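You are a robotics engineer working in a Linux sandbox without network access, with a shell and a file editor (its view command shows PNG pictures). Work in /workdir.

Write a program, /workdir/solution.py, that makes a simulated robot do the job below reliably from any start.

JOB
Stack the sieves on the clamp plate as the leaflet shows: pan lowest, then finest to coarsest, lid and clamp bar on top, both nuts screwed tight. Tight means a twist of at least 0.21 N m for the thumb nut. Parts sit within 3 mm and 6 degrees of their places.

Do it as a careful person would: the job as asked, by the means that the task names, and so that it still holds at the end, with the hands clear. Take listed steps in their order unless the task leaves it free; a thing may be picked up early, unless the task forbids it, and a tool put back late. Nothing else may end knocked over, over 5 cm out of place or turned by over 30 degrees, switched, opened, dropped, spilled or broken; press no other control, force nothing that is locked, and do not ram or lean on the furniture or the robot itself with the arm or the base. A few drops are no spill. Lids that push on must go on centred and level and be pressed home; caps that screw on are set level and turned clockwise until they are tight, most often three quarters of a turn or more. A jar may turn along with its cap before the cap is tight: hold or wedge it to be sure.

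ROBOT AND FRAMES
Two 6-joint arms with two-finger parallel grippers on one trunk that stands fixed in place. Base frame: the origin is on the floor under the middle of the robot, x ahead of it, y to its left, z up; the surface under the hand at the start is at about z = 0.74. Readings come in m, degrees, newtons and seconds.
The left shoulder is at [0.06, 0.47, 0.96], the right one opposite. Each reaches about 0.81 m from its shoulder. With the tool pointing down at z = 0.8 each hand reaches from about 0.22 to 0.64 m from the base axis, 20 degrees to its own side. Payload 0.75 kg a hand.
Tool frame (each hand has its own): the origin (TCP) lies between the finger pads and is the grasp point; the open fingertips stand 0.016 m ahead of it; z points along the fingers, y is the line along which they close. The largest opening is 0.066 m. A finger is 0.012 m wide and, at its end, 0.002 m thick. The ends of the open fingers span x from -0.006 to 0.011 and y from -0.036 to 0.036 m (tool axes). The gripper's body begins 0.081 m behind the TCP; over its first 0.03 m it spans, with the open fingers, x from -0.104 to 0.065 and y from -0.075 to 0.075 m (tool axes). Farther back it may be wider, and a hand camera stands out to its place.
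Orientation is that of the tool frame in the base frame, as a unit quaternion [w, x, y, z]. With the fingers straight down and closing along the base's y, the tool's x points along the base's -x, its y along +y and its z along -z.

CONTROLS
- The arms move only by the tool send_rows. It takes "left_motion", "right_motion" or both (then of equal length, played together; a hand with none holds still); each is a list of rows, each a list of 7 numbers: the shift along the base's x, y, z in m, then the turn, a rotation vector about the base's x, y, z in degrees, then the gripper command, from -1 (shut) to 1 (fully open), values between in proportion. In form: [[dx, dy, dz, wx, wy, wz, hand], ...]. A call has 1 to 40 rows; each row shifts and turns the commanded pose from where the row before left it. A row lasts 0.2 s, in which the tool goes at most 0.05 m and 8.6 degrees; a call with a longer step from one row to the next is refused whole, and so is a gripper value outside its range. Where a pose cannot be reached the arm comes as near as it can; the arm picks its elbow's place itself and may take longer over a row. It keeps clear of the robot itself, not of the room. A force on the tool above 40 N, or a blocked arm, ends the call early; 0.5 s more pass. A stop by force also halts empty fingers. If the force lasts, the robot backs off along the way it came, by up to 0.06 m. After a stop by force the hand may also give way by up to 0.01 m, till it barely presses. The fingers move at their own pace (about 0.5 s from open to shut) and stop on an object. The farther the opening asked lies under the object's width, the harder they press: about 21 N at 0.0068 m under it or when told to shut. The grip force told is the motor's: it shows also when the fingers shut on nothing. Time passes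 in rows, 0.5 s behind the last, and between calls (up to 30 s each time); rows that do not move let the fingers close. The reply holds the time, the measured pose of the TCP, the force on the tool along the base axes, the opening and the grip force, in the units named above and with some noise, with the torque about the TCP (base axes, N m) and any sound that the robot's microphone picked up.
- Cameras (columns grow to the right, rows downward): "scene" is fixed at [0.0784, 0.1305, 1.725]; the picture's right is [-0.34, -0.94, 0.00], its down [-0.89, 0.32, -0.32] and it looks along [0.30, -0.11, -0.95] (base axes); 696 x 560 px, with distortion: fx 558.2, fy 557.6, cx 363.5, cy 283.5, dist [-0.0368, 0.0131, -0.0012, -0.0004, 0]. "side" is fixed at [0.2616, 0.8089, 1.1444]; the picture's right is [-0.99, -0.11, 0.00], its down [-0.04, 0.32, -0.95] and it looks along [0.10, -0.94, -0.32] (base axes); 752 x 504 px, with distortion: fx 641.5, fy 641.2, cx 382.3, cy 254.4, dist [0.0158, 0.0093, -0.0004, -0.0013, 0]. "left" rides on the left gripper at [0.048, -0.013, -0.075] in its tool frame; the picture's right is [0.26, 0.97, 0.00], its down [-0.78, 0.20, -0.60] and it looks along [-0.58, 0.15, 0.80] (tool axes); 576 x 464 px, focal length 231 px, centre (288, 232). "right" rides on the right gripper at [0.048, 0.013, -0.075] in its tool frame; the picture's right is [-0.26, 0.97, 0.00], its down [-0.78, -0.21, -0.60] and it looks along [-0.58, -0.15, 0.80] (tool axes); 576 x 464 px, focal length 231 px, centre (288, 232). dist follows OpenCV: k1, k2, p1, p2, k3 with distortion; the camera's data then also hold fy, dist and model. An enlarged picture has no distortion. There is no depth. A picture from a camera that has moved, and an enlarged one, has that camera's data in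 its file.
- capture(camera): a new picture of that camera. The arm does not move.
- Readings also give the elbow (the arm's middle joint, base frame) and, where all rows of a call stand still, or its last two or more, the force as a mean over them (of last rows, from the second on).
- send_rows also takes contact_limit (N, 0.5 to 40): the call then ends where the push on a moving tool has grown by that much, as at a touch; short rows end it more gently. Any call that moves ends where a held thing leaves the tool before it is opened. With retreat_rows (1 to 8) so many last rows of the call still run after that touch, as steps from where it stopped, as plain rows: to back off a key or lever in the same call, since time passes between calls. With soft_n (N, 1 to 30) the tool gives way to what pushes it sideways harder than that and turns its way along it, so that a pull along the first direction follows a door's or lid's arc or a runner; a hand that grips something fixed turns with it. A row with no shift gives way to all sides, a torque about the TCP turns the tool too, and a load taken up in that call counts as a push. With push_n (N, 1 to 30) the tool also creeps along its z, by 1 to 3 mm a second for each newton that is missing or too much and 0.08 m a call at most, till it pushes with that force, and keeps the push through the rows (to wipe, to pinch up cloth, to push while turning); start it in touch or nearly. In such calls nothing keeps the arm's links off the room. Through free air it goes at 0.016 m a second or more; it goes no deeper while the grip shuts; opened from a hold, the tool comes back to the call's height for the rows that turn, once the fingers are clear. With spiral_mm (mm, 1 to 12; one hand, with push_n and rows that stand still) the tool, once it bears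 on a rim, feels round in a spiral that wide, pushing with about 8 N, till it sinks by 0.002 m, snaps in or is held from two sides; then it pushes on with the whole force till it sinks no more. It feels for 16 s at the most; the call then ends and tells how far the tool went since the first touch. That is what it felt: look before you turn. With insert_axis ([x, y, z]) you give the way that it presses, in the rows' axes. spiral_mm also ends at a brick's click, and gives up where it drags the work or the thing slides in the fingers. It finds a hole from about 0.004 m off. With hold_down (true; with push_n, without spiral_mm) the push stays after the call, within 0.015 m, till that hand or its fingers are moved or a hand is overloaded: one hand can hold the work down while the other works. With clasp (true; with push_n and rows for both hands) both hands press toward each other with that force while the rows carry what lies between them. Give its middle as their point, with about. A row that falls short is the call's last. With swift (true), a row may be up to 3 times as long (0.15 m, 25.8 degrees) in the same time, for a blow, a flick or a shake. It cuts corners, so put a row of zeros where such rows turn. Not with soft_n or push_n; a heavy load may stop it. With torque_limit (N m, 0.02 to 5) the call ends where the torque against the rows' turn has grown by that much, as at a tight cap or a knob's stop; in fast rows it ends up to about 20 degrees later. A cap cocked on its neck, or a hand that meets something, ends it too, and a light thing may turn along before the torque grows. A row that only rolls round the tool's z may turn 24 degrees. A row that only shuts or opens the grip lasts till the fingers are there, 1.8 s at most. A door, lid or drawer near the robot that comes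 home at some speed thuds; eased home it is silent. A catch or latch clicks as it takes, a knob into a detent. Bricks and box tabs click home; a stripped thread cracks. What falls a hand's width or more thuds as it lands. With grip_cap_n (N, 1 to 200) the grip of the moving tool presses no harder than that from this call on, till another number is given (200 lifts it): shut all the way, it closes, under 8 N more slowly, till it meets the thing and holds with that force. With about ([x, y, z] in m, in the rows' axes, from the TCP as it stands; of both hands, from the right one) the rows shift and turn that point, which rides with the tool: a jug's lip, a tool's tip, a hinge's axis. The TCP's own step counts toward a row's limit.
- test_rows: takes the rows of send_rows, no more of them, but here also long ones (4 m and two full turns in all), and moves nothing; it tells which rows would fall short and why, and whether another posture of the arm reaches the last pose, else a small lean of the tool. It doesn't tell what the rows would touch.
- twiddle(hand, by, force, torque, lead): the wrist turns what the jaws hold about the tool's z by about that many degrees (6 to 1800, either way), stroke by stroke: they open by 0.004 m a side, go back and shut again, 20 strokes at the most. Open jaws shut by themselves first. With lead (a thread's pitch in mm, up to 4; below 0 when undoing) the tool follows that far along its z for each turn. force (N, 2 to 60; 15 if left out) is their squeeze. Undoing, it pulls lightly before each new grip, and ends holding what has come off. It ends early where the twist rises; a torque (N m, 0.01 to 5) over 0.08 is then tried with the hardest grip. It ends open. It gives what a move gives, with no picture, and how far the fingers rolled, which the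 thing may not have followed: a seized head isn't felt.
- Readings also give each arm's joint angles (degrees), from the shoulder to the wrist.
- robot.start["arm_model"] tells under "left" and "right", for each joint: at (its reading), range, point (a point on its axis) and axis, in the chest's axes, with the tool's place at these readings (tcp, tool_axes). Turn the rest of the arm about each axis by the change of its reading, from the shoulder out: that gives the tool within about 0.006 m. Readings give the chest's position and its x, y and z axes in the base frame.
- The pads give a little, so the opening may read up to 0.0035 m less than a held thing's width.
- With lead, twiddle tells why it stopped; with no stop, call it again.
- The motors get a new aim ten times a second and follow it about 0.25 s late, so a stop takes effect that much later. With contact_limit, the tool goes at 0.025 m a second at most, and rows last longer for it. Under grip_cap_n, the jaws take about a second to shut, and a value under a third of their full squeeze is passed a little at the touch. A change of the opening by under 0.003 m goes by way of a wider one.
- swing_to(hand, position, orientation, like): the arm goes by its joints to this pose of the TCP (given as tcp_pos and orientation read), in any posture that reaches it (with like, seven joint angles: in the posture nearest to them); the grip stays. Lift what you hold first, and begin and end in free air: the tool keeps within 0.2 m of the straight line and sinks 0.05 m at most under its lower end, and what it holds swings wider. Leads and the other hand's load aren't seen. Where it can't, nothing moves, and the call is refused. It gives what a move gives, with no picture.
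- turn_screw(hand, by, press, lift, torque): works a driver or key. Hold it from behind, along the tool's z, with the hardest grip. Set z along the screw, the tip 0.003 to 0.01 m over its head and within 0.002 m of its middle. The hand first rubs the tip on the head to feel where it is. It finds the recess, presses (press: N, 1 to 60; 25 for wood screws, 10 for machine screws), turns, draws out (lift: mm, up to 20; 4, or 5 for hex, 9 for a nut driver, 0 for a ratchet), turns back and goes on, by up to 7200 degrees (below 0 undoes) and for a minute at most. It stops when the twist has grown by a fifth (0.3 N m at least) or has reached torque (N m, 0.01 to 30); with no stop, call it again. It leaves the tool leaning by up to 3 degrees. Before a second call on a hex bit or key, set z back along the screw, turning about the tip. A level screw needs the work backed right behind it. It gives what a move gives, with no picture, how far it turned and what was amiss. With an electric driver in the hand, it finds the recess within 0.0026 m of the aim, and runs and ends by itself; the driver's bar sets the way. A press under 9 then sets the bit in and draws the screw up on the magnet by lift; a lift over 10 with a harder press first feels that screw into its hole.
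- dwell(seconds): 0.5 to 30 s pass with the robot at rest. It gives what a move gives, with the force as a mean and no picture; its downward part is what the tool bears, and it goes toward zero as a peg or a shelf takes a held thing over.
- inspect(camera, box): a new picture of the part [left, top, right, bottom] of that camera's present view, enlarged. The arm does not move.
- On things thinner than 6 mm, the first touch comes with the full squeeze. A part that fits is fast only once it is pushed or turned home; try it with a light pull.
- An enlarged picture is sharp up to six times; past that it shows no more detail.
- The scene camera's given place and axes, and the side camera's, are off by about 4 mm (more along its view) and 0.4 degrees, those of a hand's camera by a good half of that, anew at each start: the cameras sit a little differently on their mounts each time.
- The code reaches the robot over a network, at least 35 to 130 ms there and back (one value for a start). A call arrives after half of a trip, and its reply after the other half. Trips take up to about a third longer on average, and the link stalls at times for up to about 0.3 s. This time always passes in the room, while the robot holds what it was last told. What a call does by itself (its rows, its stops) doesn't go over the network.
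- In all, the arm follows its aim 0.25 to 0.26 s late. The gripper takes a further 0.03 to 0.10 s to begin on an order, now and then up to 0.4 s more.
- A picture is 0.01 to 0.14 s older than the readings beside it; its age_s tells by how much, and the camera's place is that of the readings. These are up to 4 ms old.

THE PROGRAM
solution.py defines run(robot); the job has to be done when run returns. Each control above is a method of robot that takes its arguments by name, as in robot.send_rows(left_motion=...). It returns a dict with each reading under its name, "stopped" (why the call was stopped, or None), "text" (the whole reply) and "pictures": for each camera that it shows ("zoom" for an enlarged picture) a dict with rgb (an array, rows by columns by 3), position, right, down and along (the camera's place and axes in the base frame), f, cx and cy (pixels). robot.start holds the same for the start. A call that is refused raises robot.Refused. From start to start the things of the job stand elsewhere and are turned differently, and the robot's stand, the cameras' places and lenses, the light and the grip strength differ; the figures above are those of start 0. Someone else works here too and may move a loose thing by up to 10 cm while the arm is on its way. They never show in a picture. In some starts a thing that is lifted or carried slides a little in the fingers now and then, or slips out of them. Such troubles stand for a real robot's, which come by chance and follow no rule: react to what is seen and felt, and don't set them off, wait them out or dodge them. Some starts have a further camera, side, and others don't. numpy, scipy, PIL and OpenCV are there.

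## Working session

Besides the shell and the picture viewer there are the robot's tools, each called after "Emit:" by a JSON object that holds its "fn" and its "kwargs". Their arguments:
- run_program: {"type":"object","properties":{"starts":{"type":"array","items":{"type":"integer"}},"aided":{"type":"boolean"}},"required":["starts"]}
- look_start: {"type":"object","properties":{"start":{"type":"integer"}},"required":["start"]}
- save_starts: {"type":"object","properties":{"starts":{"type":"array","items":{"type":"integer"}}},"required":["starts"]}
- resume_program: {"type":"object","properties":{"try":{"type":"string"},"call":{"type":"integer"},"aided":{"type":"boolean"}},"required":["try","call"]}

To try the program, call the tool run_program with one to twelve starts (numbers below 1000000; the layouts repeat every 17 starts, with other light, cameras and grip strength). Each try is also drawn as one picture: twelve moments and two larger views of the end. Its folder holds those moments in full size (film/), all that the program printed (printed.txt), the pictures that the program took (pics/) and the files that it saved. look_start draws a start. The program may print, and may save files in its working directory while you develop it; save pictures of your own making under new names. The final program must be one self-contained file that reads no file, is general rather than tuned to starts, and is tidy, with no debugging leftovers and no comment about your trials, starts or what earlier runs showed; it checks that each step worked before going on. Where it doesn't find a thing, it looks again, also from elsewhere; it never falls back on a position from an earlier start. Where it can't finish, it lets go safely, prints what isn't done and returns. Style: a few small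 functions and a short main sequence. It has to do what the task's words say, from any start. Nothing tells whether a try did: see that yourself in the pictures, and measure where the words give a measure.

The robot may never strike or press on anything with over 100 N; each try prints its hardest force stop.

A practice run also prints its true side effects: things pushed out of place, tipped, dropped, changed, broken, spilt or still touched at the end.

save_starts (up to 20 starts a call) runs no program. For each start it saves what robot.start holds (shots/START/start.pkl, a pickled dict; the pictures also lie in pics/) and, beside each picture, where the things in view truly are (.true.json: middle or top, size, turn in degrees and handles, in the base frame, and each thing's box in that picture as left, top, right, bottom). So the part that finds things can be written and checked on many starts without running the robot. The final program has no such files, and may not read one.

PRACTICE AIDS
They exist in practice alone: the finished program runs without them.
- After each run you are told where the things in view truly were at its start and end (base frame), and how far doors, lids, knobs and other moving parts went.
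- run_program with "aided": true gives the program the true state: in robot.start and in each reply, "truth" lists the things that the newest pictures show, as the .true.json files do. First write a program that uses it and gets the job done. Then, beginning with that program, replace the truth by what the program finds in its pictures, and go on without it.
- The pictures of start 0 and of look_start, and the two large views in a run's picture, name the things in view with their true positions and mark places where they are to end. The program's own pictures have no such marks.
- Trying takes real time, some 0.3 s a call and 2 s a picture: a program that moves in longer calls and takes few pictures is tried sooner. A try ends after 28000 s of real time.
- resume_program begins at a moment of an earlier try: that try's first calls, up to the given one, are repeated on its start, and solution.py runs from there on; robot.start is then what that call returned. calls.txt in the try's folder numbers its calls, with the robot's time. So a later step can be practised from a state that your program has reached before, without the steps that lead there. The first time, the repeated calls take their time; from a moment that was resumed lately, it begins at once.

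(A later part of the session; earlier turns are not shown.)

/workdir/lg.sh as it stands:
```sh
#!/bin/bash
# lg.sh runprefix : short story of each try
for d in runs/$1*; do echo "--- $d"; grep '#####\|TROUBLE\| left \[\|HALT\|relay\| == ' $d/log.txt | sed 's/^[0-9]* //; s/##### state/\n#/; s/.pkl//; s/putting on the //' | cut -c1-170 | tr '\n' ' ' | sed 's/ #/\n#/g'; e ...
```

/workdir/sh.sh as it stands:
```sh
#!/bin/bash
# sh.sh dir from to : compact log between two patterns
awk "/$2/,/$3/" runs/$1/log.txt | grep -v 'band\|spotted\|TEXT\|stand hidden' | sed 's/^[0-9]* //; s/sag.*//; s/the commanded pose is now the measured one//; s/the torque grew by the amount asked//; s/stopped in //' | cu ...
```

Emit:
{"fn": "run_program", "kwargs": {"starts": [19,20,30,33], "aided": true}}

```text
start 19: the program ran to its end; ended at 758 s after 407 calls; force stops 0; side effects: none; picture: runs/038_start19/film.png
truly, at the start (base frame, m): sieve pan middle [0.372, 0.145, 0.766], turned -90.0 degrees; finest sieve middle [0.483, -0.329, 0.762], turned 179.0 degrees; fine sieve middle [0.372, -0.135, 0.766], turned -90.0 degrees; medium sieve middle [0.385, 0.293, 0.766], turned -14.0 degrees; coarse sieve middle [0.56, -0.14, 0.766], turned -111.0 degrees; coarsest sieve middle [0.487, 0.145, 0.766], turned -90.0 degrees; sieve lid middle [0.522, 0.305, 0.764], turned 144.0 degrees; clamp bar middle [0.362, 0.005, 0.763], turned -90.0 degrees; thumb nut middle [0.289, 0.085, 0.748], turned 63.0 degrees; thumb nut middle [0.277, -0.197, 0.748], turned -43.0 degrees; sieve clamp plate middle [0.487, 0.005, 0.851], turned -90.0 degrees; sieve kit board middle [0.457, 0.005, 0.749], turned -90.0 degrees
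truly, at the end (base frame, m): sieve pan middle [0.487, 0.005, 0.785], turned -151.0 degrees; finest sieve middle [0.487, 0.004, 0.811], turned -43.0 degrees; fine sieve middle [0.486, 0.004, 0.837], turned -56.0 degrees; medium sieve middle [0.486, 0.005, 0.863], turned -79.0 degrees; coarse sieve middle [0.486, 0.004, 0.889], turned -92.0 degrees; coarsest sieve middle [0.487, 0.004, 0.915], turned -80.0 degrees; sieve lid middle [0.486, 0.004, 0.939], turned 144.0 degrees; clamp bar middle [0.487, 0.004, 0.938], turned -90.0 degrees; thumb nut middle [0.487, 0.059, 0.957], turned 4.0 degrees; thumb nut middle [0.487, -0.049, 0.957], turned 58.0 degrees

start 20: the program ran to its end; ended at 650 s after 354 calls; force stops 5, the hardest at 42 N; side effects: sieve lid is still touched; sieve bar is still touched; picture: runs/038_start20/film.png
truly, at the start (base frame, m): sieve pan middle [0.507, 0.222, 0.766], turned 80.0 degrees; finest sieve middle [0.514, -0.271, 0.766], turned -49.0 degrees; fine sieve middle [0.578, -0.146, 0.766], turned -76.0 degrees; medium sieve middle [0.395, 0.293, 0.766], turned -54.0 degrees; coarse sieve middle [0.369, -0.317, 0.764], turned -174.0 degrees; coarsest sieve middle [0.626, 0.146, 0.766], turned 25.0 degrees; sieve lid middle [0.623, 0.3, 0.764], turned 108.0 degrees; clamp bar middle [0.412, 0.005, 0.763], turned -90.0 degrees; thumb nut middle [0.35, -0.111, 0.75], turned 174.0 degrees; thumb nut middle [0.345, 0.002, 0.748], turned 96.0 degrees; sieve clamp plate middle [0.537, 0.005, 0.851], turned -90.0 degrees; sieve kit board middle [0.507, 0.005, 0.749], turned -90.0 degrees
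truly, at the end (base frame, m): sieve pan middle [0.514, 0.003, 0.798], turned 176.0 degrees; finest sieve middle [0.504, 0.004, 0.822], turned 50.0 degrees; fine sieve middle [0.495, 0.005, 0.846], turned -62.0 degrees; medium sieve middle [0.486, 0.006, 0.87], turned -168.0 degrees; coarse sieve middle [0.477, 0.007, 0.895], turned -28.0 degrees; coarsest sieve middle [0.468, 0.008, 0.919], turned 19.0 degrees; sieve lid middle [0.459, 0.009, 0.941], turned 97.0 degrees; clamp bar middle [0.461, 0.009, 0.944], turned -94.0 degrees; thumb nut middle [0.35, -0.111, 0.75], turned 174.0 degrees; thumb nut middle [0.345, 0.002, 0.748], turned 96.0 degrees; sieve clamp plate middle [0.492, 0.005, 0.86], turned -95.0 degrees; sieve kit board middle [0.507, 0.005, 0.749], turned -90.0 degrees; sieve leaflet middle [0.818, 0.001, 0.873], turned -87.0 degrees
Setback: something is in the left hand's way
Setback: stopped in row 9 (left hand): the force on the tool passed its limit at 42 N (the readings are from after the stop); the commanded pose is now the measured one
Setback: stopped in row 6 (left hand): the force on the tool passed its limit at 40 N (the readings are from after the stop); the commanded pose is now the measured one
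Not done: putting on the clamp bar, putting on the left nut, putting on the right nut, tightening the left nut, tightening the right nut
Setback: stopped in row 5 (left hand): the force on the tool passed its limit at 40 N (the readings are from after the stop); the commanded pose is now the measured one
Setback: stopped in row 5 (left hand): the force on the tool passed its limit at 40 N (the readings are from after the stop); the commanded pose is now the measured one
Setback: stopped in row 5 (left hand): the force on the tool passed its limit at 40 N (the readings are from after the stop); the commanded pose is now the measured one

start 30: the program ran to its end; ended at 707 s after 379 calls; force stops 0; side effects: none; picture: runs/038_start30/film.png
truly, at the start (base frame, m): sieve pan middle [0.369, 0.027, 0.766], turned -90.0 degrees; finest sieve middle [0.629, -0.246, 0.766], turned -91.0 degrees; fine sieve middle [0.476, -0.411, 0.765], turned 89.0 degrees; medium sieve middle [0.375, 0.149, 0.766], turned -124.0 degrees; coarse sieve middle [0.368, -0.425, 0.763], turned -158.0 degrees; coarsest sieve middle [0.548, 0.057, 0.766], turned -99.0 degrees; sieve lid middle [0.52, 0.236, 0.76], turned -103.0 degrees; clamp bar middle [0.412, -0.095, 0.763], turned -90.0 degrees; thumb nut middle [0.571, -0.416, 0.751], turned -172.0 degrees; thumb nut middle [0.344, -0.272, 0.748], turned -22.0 degrees; sieve kit board middle [0.507, -0.095, 0.749], turned -90.0 degrees; sieve clamp plate middle [0.537, -0.095, 0.851], turned -90.0 degrees
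truly, at the end (base frame, m): sieve pan middle [0.537, -0.094, 0.785], turned 130.0 degrees; finest sieve middle [0.537, -0.094, 0.811], turned -165.0 degrees; fine sieve middle [0.537, -0.094, 0.837], turned 158.0 degrees; medium sieve middle [0.538, -0.094, 0.863], turned -178.0 degrees; coarse sieve middle [0.538, -0.094, 0.889], turned -53.0 degrees; coarsest sieve middle [0.538, -0.095, 0.915], turned -71.0 degrees; sieve lid middle [0.538, -0.095, 0.939], turned 168.0 degrees; clamp bar middle [0.537, -0.095, 0.938], turned -90.0 degrees; thumb nut middle [0.536, -0.041, 0.957], turned 150.0 degrees; thumb nut middle [0.537, -0.149, 0.957], turned -158.0 degrees

start 33: the program ran to its end; ended at 791 s after 433 calls; force stops 0; side effects: none; picture: runs/038_start33/film.png
truly, at the start (base frame, m): sieve pan middle [0.395, 0.16, 0.766], turned -5.0 degrees; finest sieve middle [0.553, -0.274, 0.766], turned 28.0 degrees; fine sieve middle [0.332, -0.155, 0.766], turned -57.0 degrees; medium sieve middle [0.299, 0.288, 0.764], turned 49.0 degrees; coarse sieve middle [0.446, -0.145, 0.766], turned 167.0 degrees; coarsest sieve middle [0.487, 0.145, 0.766], turned -90.0 degrees; sieve lid middle [0.559, 0.322, 0.763], turned -24.0 degrees; clamp bar middle [0.362, 0.005, 0.763], turned -90.0 degrees; thumb nut middle [0.39, -0.335, 0.748], turned -171.0 degrees; thumb nut middle [0.298, 0.025, 0.75], turned 176.0 degrees; sieve clamp plate middle [0.487, 0.005, 0.851], turned -90.0 degrees; sieve kit board middle [0.457, 0.005, 0.749], turned -90.0 degrees
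truly, at the end (base frame, m): sieve pan middle [0.485, 0.006, 0.785], turned -92.0 degrees; finest sieve middle [0.485, 0.006, 0.811], turned 115.0 degrees; fine sieve middle [0.485, 0.005, 0.837], turned -14.0 degrees; medium sieve middle [0.485, 0.005, 0.863], turned -158.0 degrees; coarse sieve middle [0.485, 0.006, 0.889], turned -162.0 degrees; coarsest sieve middle [0.485, 0.006, 0.915], turned -80.0 degrees; sieve lid middle [0.486, 0.006, 0.939], turned -109.0 degrees; clamp bar middle [0.486, 0.006, 0.938], turned -90.0 degrees; thumb nut middle [0.485, 0.06, 0.957], turned 148.0 degrees; thumb nut middle [0.487, -0.048, 0.957], turned -87.0 degrees
```

```bash
cd /workdir; ./lg.sh 038; ./sh.sh 038_start20 'putting on the clamp bar' 'end t=' 80; tail -50 runs/038_start20/trace.txt | head -50
```

```text
--- runs/038_start19

#0 finding the kit t= None 19:17:19 
#61 pan t= None 19:21:01 == pan 2.03 right 45 left [0.6 0.4 -0.5] 0.8 
#89 finest sieve t= None 19:22:00 == finest sieve 2.02 right 40 left [0.5 -0.7 -0.0] 0.7 
#117 fine sieve t= None 19:23:09 == fine sieve 2.12 left 40 left [-0.1 -1.3 0.7] 0.3 
#153 medium sieve t= None 19:24:24 == medium sieve 2.05 left 25 left [-0.7 -0.8 -0.0] 0.4 
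#180 coarse sieve t= None 19:25:15 == coarse sieve 2.25 right 30 left [-0.1 -0.8 -0.5] 0.6 
#218 coarsest sieve t= None 19:26:33 == coarsest sieve 2.13 left 30 left [-1.4 0.7 -0.1] 0.8 
#253 lid t= None 19:27:52 == lid 2.06 left 30 left [-0.3 -0.3 -0.4] 0.5 
#283 clamp bar t= None 19:28:59 == clamp bar 1.98 left 40 left [-0.2 -0.7 -0.4] 0.3 
#315 left nut t= None 19:30:04 == left nut 2.05 left 20 left [-0.9 -0.5 -1.5] 0.8 
#347 right nut t= None 19:30:55 == right nut 2.05 right 20 left [0.7 -0.0 -0.9] 0.4 
#374 tightening the left nut t= None 19:31:42 
#386 tightening the right nut t= None 19:32:19 
#403 end t= 757.5 19:32:59 
--- runs/038_start20

#0 finding the kit t= None 19:17:11 
#63 pan t= None 19:20:49 == pan 1.97 left 45 left [0.6 -0.5 0.0] 0.1 
#92 finest sieve t= None 19:22:02 == finest sieve 2.0 right 40 left [0.4 0.9 0.5] 0.5 
#122 fine sieve t= None 19:23:13 == fine sieve 2.07 right 40 left [0.7 0.5 0.4] 0.4 
#148 medium sieve t= None 19:24:10 == medium sieve 2.0 left 35 left [0.1 -0.6 -0.4] 0.3 
#174 coarse sieve t= None 19:25:08 == coarse sieve 2.03 right 35 left [-0.8 -0.1 -0.1] 0.5 
#201 coarsest sieve t= None 19:26:14 == coarsest sieve 2.13 left 40 left [-0.1 -0.9 -0.3] 0.3 
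#234 lid t= None 19:27:33 == lid 2.07 left 35 left [0.4 -0.3 -0.6] 0.7 
#267 clamp bar t= None 19:28:43 == clamp bar 1.77 left 55 TROUBLE something is in the left hand's way attempt>put_on>place>seat>settle>trim HALT stopped in row 9 (left hand): the force on the tool passed its limit at 42 N (the readings are from after the stop); the commanded pose is now the measured one [37.1 TROUBLE stopped in row 9 (left hand): the force on the tool passed its limit at 42 N (the readings are from after the stop); the commanded pose is now the measured one at HALT stopped in row 6 (left hand): the force on the tool passed its limit at 40 N (the readings are from after the stop); the commanded pose is now the measured one [36.9 TROUBLE stopped in row 6 (left hand): the force on the tool passed its limit at 40 N (the readings are from after the stop); the commanded pose is now the measured one at HALT stopped in row 5 (left hand): the force on the tool passed its limit at 40 N (the readings are from after the stop); the commanded pose is now the measured one [37.0 TROUBLE stopped in row 5 (left hand): the force on the tool passed its limit at 40 N (the readings are from after the stop); the commanded pose is now the measured one at HALT stopped in row 5 (left hand): the force on the tool passed its limit at 40 N (the readings are from after the stop); the commanded pose is now the measured one [37.0 TROUBLE stopped in row 5 (left hand): the force on the tool passed its limit at 40 N (the readings are from after the stop); the commanded pose is now the measured one at HALT stopped in row 5 (left hand): the force on the tool passed its limit at 40 N (the readings are from after the stop); the commanded pose is now the measured one [37.0 TROUBLE stopped in row 5 (left hand): the force on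 the tool passed its limit at 40 N (the readings are from after the stop); the commanded pose is now the measured one at 
#350 end t= 649.2 19:32:12 
--- runs/038_start30

#0 finding the kit t= None 19:17:15 
#63 pan t= None 19:20:51 == pan 1.98 right 45 left [0.4 -0.1 -0.4] 0.5 
#96 finest sieve t= None 19:22:05 == finest sieve 2.02 right 40 left [-0.2 0.3 0.1] 0.5 
#123 fine sieve t= None 19:23:09 == fine sieve 2.1 right 30 left [-0.6 0.1 -1.0] 0.2 
#149 medium sieve t= None 19:24:03 == medium sieve 1.93 right 45 left [0.7 -0.1 0.2] 0.2 
#178 coarse sieve t= None 19:25:05 == coarse sieve 2.13 right 20 left [0.6 0.1 0.2] 0.2 
#204 coarsest sieve t= None 19:26:00 == coarsest sieve 1.85 left 55 left [-1.2 0.4 0.3] 0.2 
#241 lid t= None 19:27:29 == lid 1.68 left 60 left [0.3 -0.9 0.7] 2.0 
#268 clamp bar t= None 19:28:27 == clamp bar 1.81 right 40 left [-0.1 0.4 -0.5] 0.4 
#301 left nut t= None 19:30:05 == left nut 2.07 right 35 left [0.8 0.1 -0.7] 0.5 
#328 right nut t= None 19:30:57 == right nut 2.15 right 15 left [0.8 -0.3 -0.8] 0.3 
#353 tightening the left nut t= None 19:31:44 
#362 tightening the right nut t= None 19:32:11 
#375 end t= 706.4 19:32:47 
--- runs/038_start33

#0 finding the kit t= None 19:17:17 
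#68 pan t= None 19:20:58 == pan 1.96 left 45 left [0.7 -0.1 -0.2] 0.5 
#94 finest sieve t= None 19:22:00 == finest sieve 2.02 right 40 left [-0.4 -0.3 0.0] 0.4 
#122 fine sieve t= None 19:23:09 == fine sieve 2.07 left 40 left [-1.3 -0.2 -0.1] 0.4 
#155 medium sieve t= None 19:24:20 == medium sieve 1.85 left 30 left [-1.0 -0.8 0.0] 0.1 
#218 coarse sieve t= None 19:26:15 == coarse sieve 2.12 right 25 left [-1.1 -0.5 -0.2] 0.7 
#251 coarsest sieve t= None 19:27:31 == coarsest sieve 2.15 left 30 left [-0.6 0.2 -1.3] 1.2 
#276 lid t= None 19:28:34 == lid 2.1 left 30 left [-0.9 0.2 -2.0] 1.3 
#305 clamp bar t= None 19:29:35 == clamp bar 1.94 left 40 left [-1.1 -0.4 -1.3] 0.3 
#339 left nut t= None 19:30:31 == left nut 1.85 right 40 left [-1.1 1.0 -0.7] 0.4 
#367 right nut t= None 19:31:22 == right nut 2.12 right 20 left [0.7 0.3 -0.7] 0.2 
#401 tightening the left nut t= None 19:32:20 
#413 tightening the right nut t= None 19:32:54 
#429 end t= 790.6 19:33:36 
##### state267.pkl putting on the clamp bar t= None 19:28:43;== clamp bar 1.77 left 55
d081 0.91 [-2.2 -1.9 0.6 -0.3 1.4 0.4] ERR clamp  [2.0 4.7 0.2] tilt 1.3/0
d082 0.86 [-0.1 1.2 0.7 0.1 0.1 0.0] ERR clamp  [1.9 6.0 0.9] tilt 1.4/0;at grasp [-0.8 0.3 1.0 -0.0 -0.0 -0.1];shut [-0.9 0.2 1.0 0.1 0.0 -0.2] 0.0353 33.4
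d083 0.82 [-0.6 -1.1 0.9 0.1 -0.8 -0.1] ERR clamp  [2.3 5.6 1.1] tilt 0.9/0
d084 0.84 [-0.0 -0.1 0.0 0.0 0.1 -0.1] ERR clamp  [4.0 3.8 0.6] tilt 0.6/0;above [-0.7 -0.7 24.0 -0.1 0.3 -0.4];[-0.7 -0.7 24.0];[-0.6 -0.1 24.0];[-0.5 -0.2 23.4];[0.2 0.8 21.5];[0.8 0.2 19.9];[0.7 0.2 19.8];[0.7 0.1 19.7];[0.4 0.3 20.1];[-0.1 0.3 19.5];[0.6 -0.6 19.7];[0.5 -0.6 19.8];[0.3 -0.5 19.9];[0.2 -0.5 19.9];[0.2 -0.4 19.9];[0.1 -0.4 20.0];[-0.2 -0.3 19.9]
d085 0.81 [-0.5 0.4 0.3 6.0 0.8 -1.0] ERR clamp  [3.8 4.1 0.2] tilt 7.0/6;stalled [('sieve pan', [0.537, 0.005, 0.785], 0), ('finest sieve', [0.537, 0.005, 0.811], 0), ('fine sieve', [0.537, 0.005, 0.837], 0), ('medium sieve', [0.536, 0.005, 0.863], 0), ('coarse sieve', [0.
d086 0.83 [-0.3 0.4 0.2 6.0 0.8 -0.7] ERR clamp  [4.7 4.5 0.3] tilt 6.1/6;above [-0.1 0.1 23.2 0.0 0.2 0.2];[-0.1 0.1 23.2];[-0.7 0.3 22.7];[-0.5 0.4 21.0];[-0.3 -0.0 20.2];[-0.3 -0.0 20.2];[0.1 -0.8 20.0];[0.2 -0.7 20.0];[0.3 -0.7 20.0];[0.1 -0.6 20.0];[0.3 -0.8 20.0];[0.2 -0.4 20.1];[-0.2 -0.3 20.2];[-0.2 -0.3 20.0];[-0.4 -0.2 20.1];[-0.4 -0.0 20.1];[-0.3 0.1 20.3]
d087 0.79 [-0.4 2.7 -11.8 8.8 0.3 -0.8] ERR sieve  [4.8 8.7 6.5] tilt 5.5/0;stalled [('sieve pan', [0.537, 0.005, 0.785], 0), ('finest sieve', [0.537, 0.005, 0.811], 0), ('fine sieve', [0.537, 0.005, 0.837], 0), ('medium sieve', [0.536, 0.005, 0.863], 0), ('coarse sieve', [0.
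d088 1.00 [0.0 -0.3 12.1 -4.9 0.0 -0.1] ERR clamp  [4.5 4.0 12.3] tilt 4.8/5;TROUBLE something is in the left hand's way attempt>put_on>place>seat>settle>trim;HALT row 9 (left hand): the force on the tool passed its limit at 42 N (the readings are from after the stop);  [37.1, 28.6, 0.0, 90.7, 80.3, 41.1, -113.3] [-1.4, 0.4, 0.1];TROUBLE row 9 (left hand): the force on the tool passed its limit at 42 N (the readings are from after the stop);  attempt>clear_hands>set_down>travel>go>follow>send>halt;HALT row 6 (left hand): the force on the tool passed its limit at 40 N (the readings are from after the stop);  [36.9, 29.4, 0.0, 91.5, 87.4, 39.2, -122.9] [-0.1, -0.6, -0.3];TROUBLE row 6 (left hand): the force on the tool passed its limit at 40 N (the readings are from after the stop);  attempt>clear_hands>set_down>travel>go>follow>send>halt;HALT row 5 (left hand): the force on the tool passed its limit at 40 N (the readings are from after the stop);  [37.0, 29.3, 0.0, 92.1, 89.1, 39.0, -124.7] [0.8, 0.6, -1.1];TROUBLE row 5 (left hand): the force on the tool passed its limit at 40 N (the readings are from after the stop);  attempt>clear_hands>set_down>travel>go>follow>send>halt;HALT row 5 (left hand): the force on the tool passed its limit at 40 N (the readings are from after the stop);  [37.0, 29.3, 0.0, 92.3, 90.0, 38.4, -126.7] [0.4, -0.1, -0.6];TROUBLE row 5 (left hand): the force on the tool passed its limit at 40 N (the readings are from after the stop);  attempt>clear_hands>set_down>travel>go>follow>send>halt;HALT row 5 (left hand): the force on the tool passed its limit at 40 N (the readings are from after the stop);  [37.0, 29.4, 0.0, 92.5, 91.0, 38.5, -128.3] [2.1, -1.2, -0.3];TROUBLE row 5 (left hand): the force on the tool passed its limit at 40 N (the readings are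 from after the stop);  attempt>clear_hands>set_down>travel>go>follow>send>halt
##### state350.pkl end t= 649.2 19:32:12;
l -31.42 47.84 47.72 -52.83 62.01 73.51 | 0.09 -0.05 0.15 0.00 -0.00 -0.00 | -0.06 0.09 0.13 0.05 0.02 0.14 | -0.81 -0.28 -2.02 | 1.63 -0.42 12.64 -0.75 -2.00 0.84
l -31.43 47.85 47.67 -52.78 62.04 73.66 | 0.06 -0.08 -0.18 -0.00 -0.00 0.00 | -0.04 0.06 -0.52 0.06 -0.02 -0.04 | 0.88 -0.95 2.68 | 1.85 -0.35 13.19 -0.80 -2.01 0.89
l -31.44 47.82 47.71 -52.72 62.01 73.61 | 0.03 -0.09 0.55 -0.00 -0.00 0.00 | -0.06 0.04 -0.04 -0.09 0.06 0.27 | -0.64 -0.67 -0.07 | 1.52 0.01 12.19 -0.73 -1.86 0.89
l -31.42 48.14 47.65 -52.81 62.07 73.89 | 0.08 0.27 -0.02 0.00 0.00 -0.00 | -0.01 -0.25 -0.02 -0.03 0.14 -0.17 | -0.54 -0.03 2.98 | 1.68 0.18 12.21 -0.71 -1.83 0.95
l -31.38 48.37 47.44 -52.84 62.21 73.72 | 0.04 0.48 -0.19 -0.00 0.00 0.00 | -0.04 -0.18 -0.32 0.15 0.33 -0.39 | -0.64 -0.26 3.58 | 1.68 0.18 12.21 -0.71 -1.83 0.95
l -31.35 48.73 46.97 -52.69 62.54 73.32 | 0.07 0.54 -0.15 0.00 0.00 -0.00 | 0.03 -0.52 0.42 -0.05 -0.16 -0.04 | -0.24 0.68 3.23 | 1.68 0.18 12.21 -0.71 -1.83 0.95
l -31.39 48.90 47.08 -52.74 62.38 73.29 | -0.07 0.68 -0.32 0.00 0.00 0.00 | 0.05 -0.31 -0.11 0.05 0.06 -0.35 | 0.48 0.45 3.97 | 1.68 0.18 12.21 -0.71 -1.83 0.95
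l -31.41 49.09 47.03 -52.69 62.43 72.94 | -0.08 0.50 0.06 0.00 0.00 0.00 | 0.17 -0.54 0.28 -0.61 -0.11 0.40 | 0.59 0.69 5.75 | 1.68 0.18 12.21 -0.71 -1.83 0.95
l -31.33 49.03 47.39 -53.30 62.32 73.34 | -0.09 0.48 0.08 -0.00 -0.00 0.00 | 0.14 -0.49 0.10 -0.37 -0.10 -0.14 | 0.93 0.65 5.85 | 1.68 0.18 12.21 -0.71 -1.83 0.95
l -31.29 48.97 47.66 -53.67 62.23 73.19 | -0.10 0.43 0.17 -0.00 -0.00 0.00 | 0.16 -0.39 -0.23 -0.18 0.19 -0.45 | 0.94 0.83 6.24 | 1.68 0.18 12.21 -0.71 -1.83 0.95
l -31.25 49.07 47.49 -53.85 62.42 72.75 | -0.11 0.50 0.05 0.00 0.00 -0.00 | 0.22 -0.66 0.69 -0.90 -0.30 0.39 | 0.56 1.09 5.25 | 1.68 0.18 12.21 -0.71 -1.83 0.95
l -31.13 49.02 48.05 -54.75 62.11 73.14 | -0.10 0.61 -0.13 0.00 0.00 0.00 | 0.17 -0.54 0.37 -0.84 -0.36 0.34 | 1.16 0.34 5.96 | 1.68 0.18 12.21 -0.71 -1.83 0.95
l -31.02 48.76 48.84 -55.59 61.75 73.48 | -0.06 0.28 0.42 0.00 0.00 -0.00 | 0.17 -0.23 -0.28 -0.60 0.05 0.11 | 1.40 0.05 5.93 | 1.68 0.18 12.21 -0.71 -1.83 0.95
l -30.90 48.74 49.09 -56.19 61.80 73.60 | -0.05 0.22 0.53 0.00 0.00 -0.00 | 0.12 -0.32 -0.12 -0.57 -0.13 0.32 | 1.32 -0.11 5.92 | 1.68 0.18 12.21 -0.71 -1.83 0.95
l -30.81 48.64 49.50 -56.76 61.67 73.91 | -0.03 0.22 0.53 0.00 -0.00 0.00 | 0.20 -0.27 0.05 -1.16 -0.17 0.31 | 1.42 -0.22 5.72 | 1.68 0.18 12.21 -0.71 -1.83 0.95
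l -30.63 48.56 50.13 -57.92 61.50 74.22 | -0.01 0.19 0.58 -0.00 -0.00 0.00 | 0.08 -0.27 -0.24 -0.46 -0.17 -0.09 | 1.49 -0.47 5.82 | 1.68 0.18 12.21 -0.71 -1.83 0.95
l -30.56 48.44 50.52 -58.37 61.33 74.13 | -0.01 0.16 0.63 0.00 0.00 -0.00 | 0.14 -0.49 0.52 -1.37 -0.58 1.03 | 1.32 -0.42 5.82 | 1.68 0.18 12.21 -0.71 -1.83 0.95
l -30.42 48.12 51.66 -59.74 60.75 75.15 | -0.00 0.16 0.62 0.00 0.00 -0.00 | 0.17 -0.14 -0.17 -1.13 0.03 0.49 | 1.22 -0.52 5.62 | 1.68 0.18 12.21 -0.71 -1.83 0.95
l -30.23 48.20 52.01 -60.87 60.77 75.64 | 0.02 0.22 0.53 -0.00 -0.00 0.00 | 0.15 -0.30 0.12 -1.25 -0.10 0.48 | 0.83 -0.46 5.82 | 1.68 0.18 12.21 -0.71 -1.83 0.95
l -29.99 47.09 48.77 -60.00 62.81 71.90 | 0.01 -1.18 -2.81 1.89 1.89 -3.98 | -0.02 0.30 0.27 -0.26 -0.11 0.57 | -0.28 -0.36 -4.31 | 1.68 0.18 12.21 -0.71 -1.83 0.95
l -31.53 47.08 46.96 -51.91 62.46 72.44 | -1.53 -0.31 -2.08 8.35 -0.24 -0.03 | 0.03 0.20 -0.36 0.07 -0.10 0.15 | 1.45 -0.15 0.03 | 1.68 0.18 12.21 -0.71 -1.83 0.95
l -30.60 45.32 56.12 -62.46 57.31 83.93 | 0.83 -2.33 10.12 -10.83 -5.31 11.60 | 0.05 -0.01 0.51 -0.15 -0.09 0.02 | -0.58 0.88 -2.93 | 0.38 0.31 12.18 -0.66 -1.52 0.94
l -30.60 45.28 56.24 -62.61 57.22 83.95 | -0.04 -0.03 -0.39 0.00 -0.00 0.00 | 0.04 -0.15 0.42 0.06 -0.18 0.08 | -0.11 0.97 -1.20 | 0.90 -0.48 14.82 -0.77 -1.92 0.81
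l -30.63 45.18 56.40 -62.55 57.05 84.03 | -0.07 0.05 -0.26 0.00 -0.00 -0.00 | 0.02 0.10 -0.05 0.01 0.09 -0.19 | -0.04 0.08 -0.82 | 0.93 -0.72 15.12 -0.82 -1.93 0.78
l -30.62 45.58 56.30 -62.54 57.14 83.83 | -0.00 0.30 -0.05 -0.00 -0.00 0.00 | -0.03 -0.35 0.10 0.26 0.06 -0.38 | -0.65 0.32 2.57 | 0.94 -0.74 15.33 -0.83 -1.99 0.77
l -30.64 45.80 56.04 -62.27 57.19 83.45 | 0.01 0.58 -0.36 -0.00 -0.00 0.00 | 0.01 -0.42 0.38 -0.07 -0.04 0.06 | -0.78 0.51 2.31 | 0.94 -0.74 15.33 -0.83 -1.99 0.77
l -30.64 46.04 55.99 -62.34 57.15 83.51 | -0.01 0.66 -0.42 -0.00 -0.00 0.00 | 0.02 -0.40 0.15 -0.09 0.17 0.14 | -0.83 0.28 3.73 | 0.94 -0.74 15.33 -0.83 -1.99 0.77
l -30.60 46.31 55.82 -62.43 57.32 83.65 | 0.03 0.67 -0.32 -0.00 -0.00 0.00 | -0.04 -0.74 0.43 -0.02 -0.12 -0.10 | -1.02 0.27 5.40 | 0.94 -0.74 15.33 -0.83 -1.99 0.77
l -30.61 46.31 55.91 -62.45 57.20 83.56 | 0.03 0.74 -0.35 0.00 0.00 -0.00 | -0.05 -0.47 -0.06 -0.01 0.11 -0.14 | -0.65 -0.44 5.67 | 0.94 -0.74 15.33 -0.83 -1.99 0.77
l -30.56 46.35 55.88 -62.47 57.31 83.42 | 0.09 0.51 0.03 -0.00 0.00 0.00 | -0.07 -0.55 0.11 -0.18 -0.09 -0.07 | -0.54 -0.64 5.94 | 0.94 -0.74 15.33 -0.83 -1.99 0.77
l -30.54 46.26 56.12 -62.65 57.22 83.35 | 0.09 0.46 0.12 0.00 0.00 -0.00 | -0.02 -0.42 0.05 -0.56 -0.00 0.27 | -0.38 -0.84 5.84 | 0.94 -0.74 15.33 -0.83 -1.99 0.77
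l -30.44 46.22 56.40 -63.21 57.22 83.62 | 0.11 0.39 0.24 0.00 0.00 -0.00 | -0.08 -0.46 0.03 -0.38 -0.08 0.37 | -0.50 -1.11 5.93 | 0.94 -0.74 15.33 -0.83 -1.99 0.77
l -30.39 46.14 56.69 -63.58 57.14 83.98 | 0.13 0.38 0.26 0.00 -0.00 0.00 | -0.00 -0.39 0.26 -1.21 -0.18 0.44 | -0.23 -1.33 5.73 | 0.94 -0.74 15.33 -0.83 -1.99 0.77
l -30.24 46.03 57.38 -64.79 56.96 84.43 | 0.15 0.28 0.42 0.00 -0.00 0.00 | -0.02 -0.35 0.08 -0.96 -0.08 0.32 | -0.18 -1.33 5.82 | 0.94 -0.74 15.33 -0.83 -1.99 0.77
l -30.13 45.98 57.84 -65.75 56.88 84.75 | 0.14 0.30 0.38 -0.00 -0.00 0.00 | -0.02 -0.36 0.14 -1.06 -0.03 0.36 | -0.46 -1.37 5.82 | 0.94 -0.74 15.33 -0.83 -1.99 0.77
l -29.99 46.00 58.25 -66.81 56.86 85.12 | 0.16 0.37 0.27 -0.00 -0.00 0.00 | -0.05 -0.37 0.19 -1.06 -0.07 0.58 | -0.60 -1.48 5.63 | 0.94 -0.74 15.33 -0.83 -1.99 0.77
l -29.86 46.00 58.70 -67.87 56.79 85.70 | 0.17 0.38 0.26 0.00 0.00 0.00 | -0.11 -0.43 0.05 -0.56 -0.03 0.41 | -0.91 -1.56 5.93 | 0.94 -0.74 15.33 -0.83 -1.99 0.77
l -29.80 46.01 58.91 -68.43 56.76 86.11 | 0.18 0.44 0.16 0.00 -0.00 0.00 | -0.07 -0.48 0.39 -1.14 -0.10 0.59 | -1.06 -1.42 5.73 | 0.94 -0.74 15.33 -0.83 -1.99 0.77
l -29.68 46.01 59.39 -69.56 56.65 86.70 | 0.18 0.48 0.09 0.00 -0.00 -0.00 | -0.05 -0.46 0.33 -1.13 0.02 0.79 | -1.14 -1.32 5.94 | 0.94 -0.74 15.33 -0.83 -1.99 0.77
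l -29.56 46.05 59.76 -70.69 56.67 87.50 | 0.17 0.51 0.05 -0.00 -0.00 0.00 | -0.11 -0.55 0.33 -0.74 -0.09 0.34 | -1.26 -1.28 5.84 | 0.94 -0.74 15.33 -0.83 -1.99 0.77
l -29.58 44.22 57.51 -68.93 58.04 83.46 | 0.01 -1.65 -2.03 2.23 1.21 -4.12 | -0.11 -0.34 0.23 -0.31 -0.11 0.09 | -1.19 -0.92 3.02 | 0.94 -0.74 15.33 -0.83 -1.99 0.77
l -30.59 45.03 54.52 -61.39 58.18 81.94 | -0.90 1.14 -3.21 7.85 0.24 -1.61 | -0.02 -0.40 0.19 0.05 0.04 -0.27 | -0.82 0.26 3.07 | 0.94 -0.74 15.33 -0.83 -1.99 0.77
l -31.53 46.71 52.82 -55.51 57.91 78.36 | -1.01 1.72 -1.29 5.58 -0.62 -3.11 | 0.16 -0.52 -0.01 -0.52 0.09 0.41 | 0.64 0.49 7.11 | 1.68 -0.98 12.56 -0.77 -2.04 0.70
l -31.44 46.76 52.92 -56.03 58.00 78.77 | -0.06 0.57 0.11 0.00 -0.00 0.00 | -0.01 -0.61 0.12 -0.27 -0.32 0.02 | 0.53 -0.42 6.88 | 1.10 -1.41 6.20 -0.15 -1.61 0.76
l -31.44 46.59 53.32 -56.30 57.68 78.80 | 0.01 0.45 0.28 0.00 0.00 0.00 | 0.10 -0.44 0.03 -0.84 -0.08 0.58 | 0.59 -0.43 6.80 | 0.64 -1.05 0.24 0.32 -1.20 0.52
l -31.33 46.60 53.65 -57.14 57.60 79.38 | 0.01 0.44 0.29 0.00 -0.00 0.00 | -0.30 0.71 -0.58 0.97 0.38 -0.99 | -1.90 -1.67 -6.66 | 0.14 -0.68 -5.57 1.11 -0.82 0.52
l -31.42 46.79 52.92 -56.17 57.98 78.39 | 0.21 -0.51 -0.15 -0.00 0.00 0.00 | -0.25 0.48 0.05 0.22 -0.03 0.10 | -1.89 -1.63 -6.25 | 1.83 0.81 0.36 0.27 -1.40 0.74
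l -31.46 46.76 52.89 -55.95 57.95 78.49 | 0.21 -0.51 -0.08 -0.00 0.00 0.00 | -0.19 0.56 -0.01 0.00 0.12 0.13 | -1.88 -1.52 -6.30 | 3.41 2.18 5.62 -0.12 -1.60 1.00
l -31.44 46.83 52.77 -55.95 58.07 78.61 | 0.20 -0.50 -0.11 0.00 0.00 0.00 | -0.19 0.43 0.20 0.00 -0.07 0.24 | -1.81 -1.32 -6.09 | 5.00 3.46 10.93 -0.38 -1.96 1.30
l -30.17 32.83 75.39 -60.62 55.10 87.96 | 1.46 -14.43 22.42 -4.67 -2.90 9.11 | -1.76 0.44 -0.13 -0.48 -0.41 1.06 | -11.08 -14.16 -2.42 | 1.10 -1.41 6.20 -0.15 -1.61 0.76
```

View /workdir/runs/038_start20/film.png

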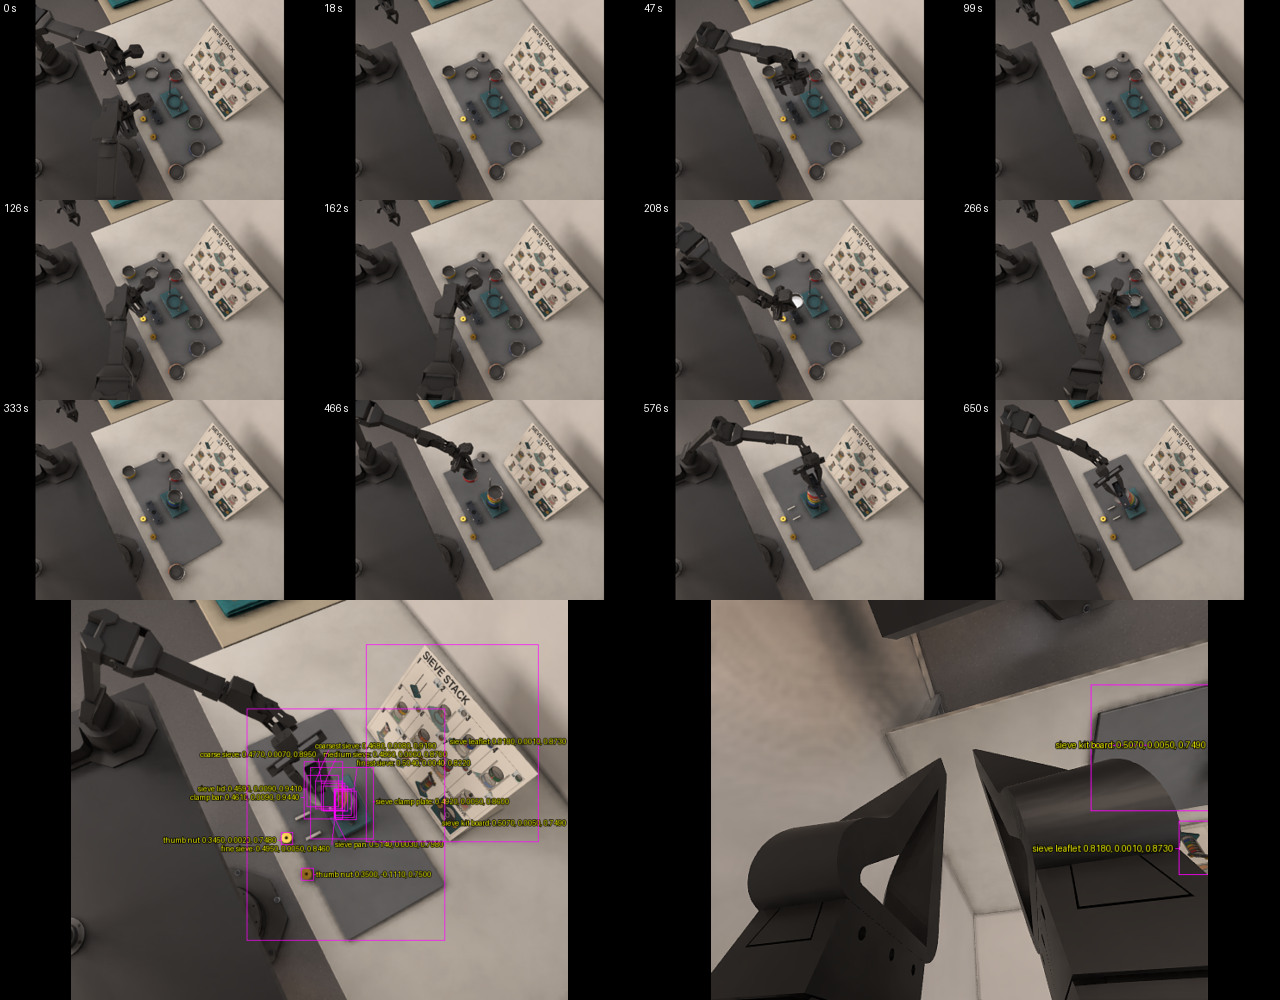

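```bash
cd /workdir && cat mont.py; grep stalled runs/038_start20/log.txt | cut -c280-700; ls runs/038_start20/stall*; grep -n 'sight' runs/038_start20/log.txt | tail -16; python3 mont.py 2>&1 | head
```

```text
import sys,cv2,numpy as np
# mont.py out cols width files...
out,cols,w=sys.argv[1],int(sys.argv[2]),int(sys.argv[3])
ims=[]
for f in sys.argv[4:]:
    im=cv2.imread(f); h=int(w*0.805)
    s=min(w/im.shape[1],h/im.shape[0]); im=cv2.resize(im,None,fx=s,fy=s,interpolation=cv2.INTER_AREA if s<1 else cv2.INTER_CUBIC)
    c=np.zeros((h,w,3),np.uint8); c[:im.shape[0],:im.shape[1]]=im[:h,:w]
    cv2.putText(c,f.split('/')[-1][:-4],(4,14),0,0.45,(0,255,255),1); ims.append(c)
while len(ims)%cols: ims.append(ims[0]*0)
cv2.imwrite(out,np.vstack([np.hstack(ims[i:i+cols]) for i in range(0,len(ims),cols)]))
e lid', [0.536, 0.006, 0.939], 0), ('clamp bar', [0.538, 0.008, 0.957], 6), ('sieve clamp plate', [0.537, 0.005, 0.851], 0), ('sieve kit board', [0.507, 0.005, 0.749], 0)] [0.5412, 0.0114, 0.768]
e lid', [0.536, 0.006, 0.939], 0), ('clamp bar', [0.537, 0.009, 0.957], 4), ('sieve clamp plate', [0.537, 0.005, 0.851], 0), ('sieve kit board', [0.507, 0.005, 0.749], 0)] [0.5412, 0.0114, 0.768]
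runs/038_start20/stall85.jpg
runs/038_start20/stall87.jpg
58:41 d035 sight 0.77 [1.2 1.4 0.8 0.1 -0.1 -0.3] sag [-0.2 -0.0 0.1 -0.0 -0.1 0.0]
60:43 d036 sight 0.74 [-0.5 0.0 -0.1 -0.1 -0.0 -0.1] sag [0.0 0.1 0.0 -0.0 0.0 0.0]
62:44 d037 sight 0.75 [0.0 -0.2 -0.3 -0.0 0.0 -0.0] sag [0.1 0.0 0.0 -0.0 0.0 0.0]
64:46 d038 sight 0.75 [0.0 -0.2 0.0 0.0 0.1 -0.1] sag [0.1 -0.0 -0.0 0.0 0.0 0.0]
66:47 d039 sight 0.79 [0.1 0.3 0.1 -0.1 -0.0 0.0] sag [-0.0 0.1 -0.1 0.0 -0.0 -0.0]
68:48 d040 sight 0.76 [0.2 -0.1 -0.4 0.1 0.0 -0.0] sag [0.0 -0.1 0.1 -0.0 -0.0 0.0]
79:54 d045 sight 0.66 [1.6 -0.5 -3.3 -0.1 -0.2 -0.1] sag [0.5 0.1 2.7 0.1 -0.1 -0.0]
99:60 d051 sight 0.74 [-0.1 0.6 1.2 -0.1 0.1 -0.0] sag [-0.3 0.2 -0.4 0.0 0.0 0.0]
119:65 d057 sight 0.83 [0.1 0.3 0.3 0.0 0.0 0.0] sag [-0.4 0.2 -0.3 0.0 0.0 0.0]
139:70 d063 sight 0.82 [-0.7 0.2 -0.5 -0.3 -0.2 -0.1] sag [0.7 -0.1 1.8 0.2 -0.2 -0.1]
159:76 d069 sight 0.83 [0.0 -0.0 -0.8 0.1 0.0 -0.0] sag [0.1 0.1 0.3 -0.0 -0.0 0.0]
178:81 sight: stand hidden
196:85 sight: stand hidden
215:90 sight: stand hidden
236:92 sight: stand hidden
257:93 sight: stand hidden
Traceback (most recent call last):
  File "/workdir/mont.py", line 3, in <module>
    out,cols,w=sys.argv[1],int(sys.argv[2]),int(sys.argv[3])
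               ~~~~~~~~^^^
IndexError: list index out of range
```

```bash
cd /workdir && R=runs/038_start20; python3 mont.py v/m.png 3 620 $R/d084.jpg $R/d085.jpg $R/stall85.jpg $R/d086.jpg $R/d087.jpg $R/d088.jpg
```

```text
(no output)
```

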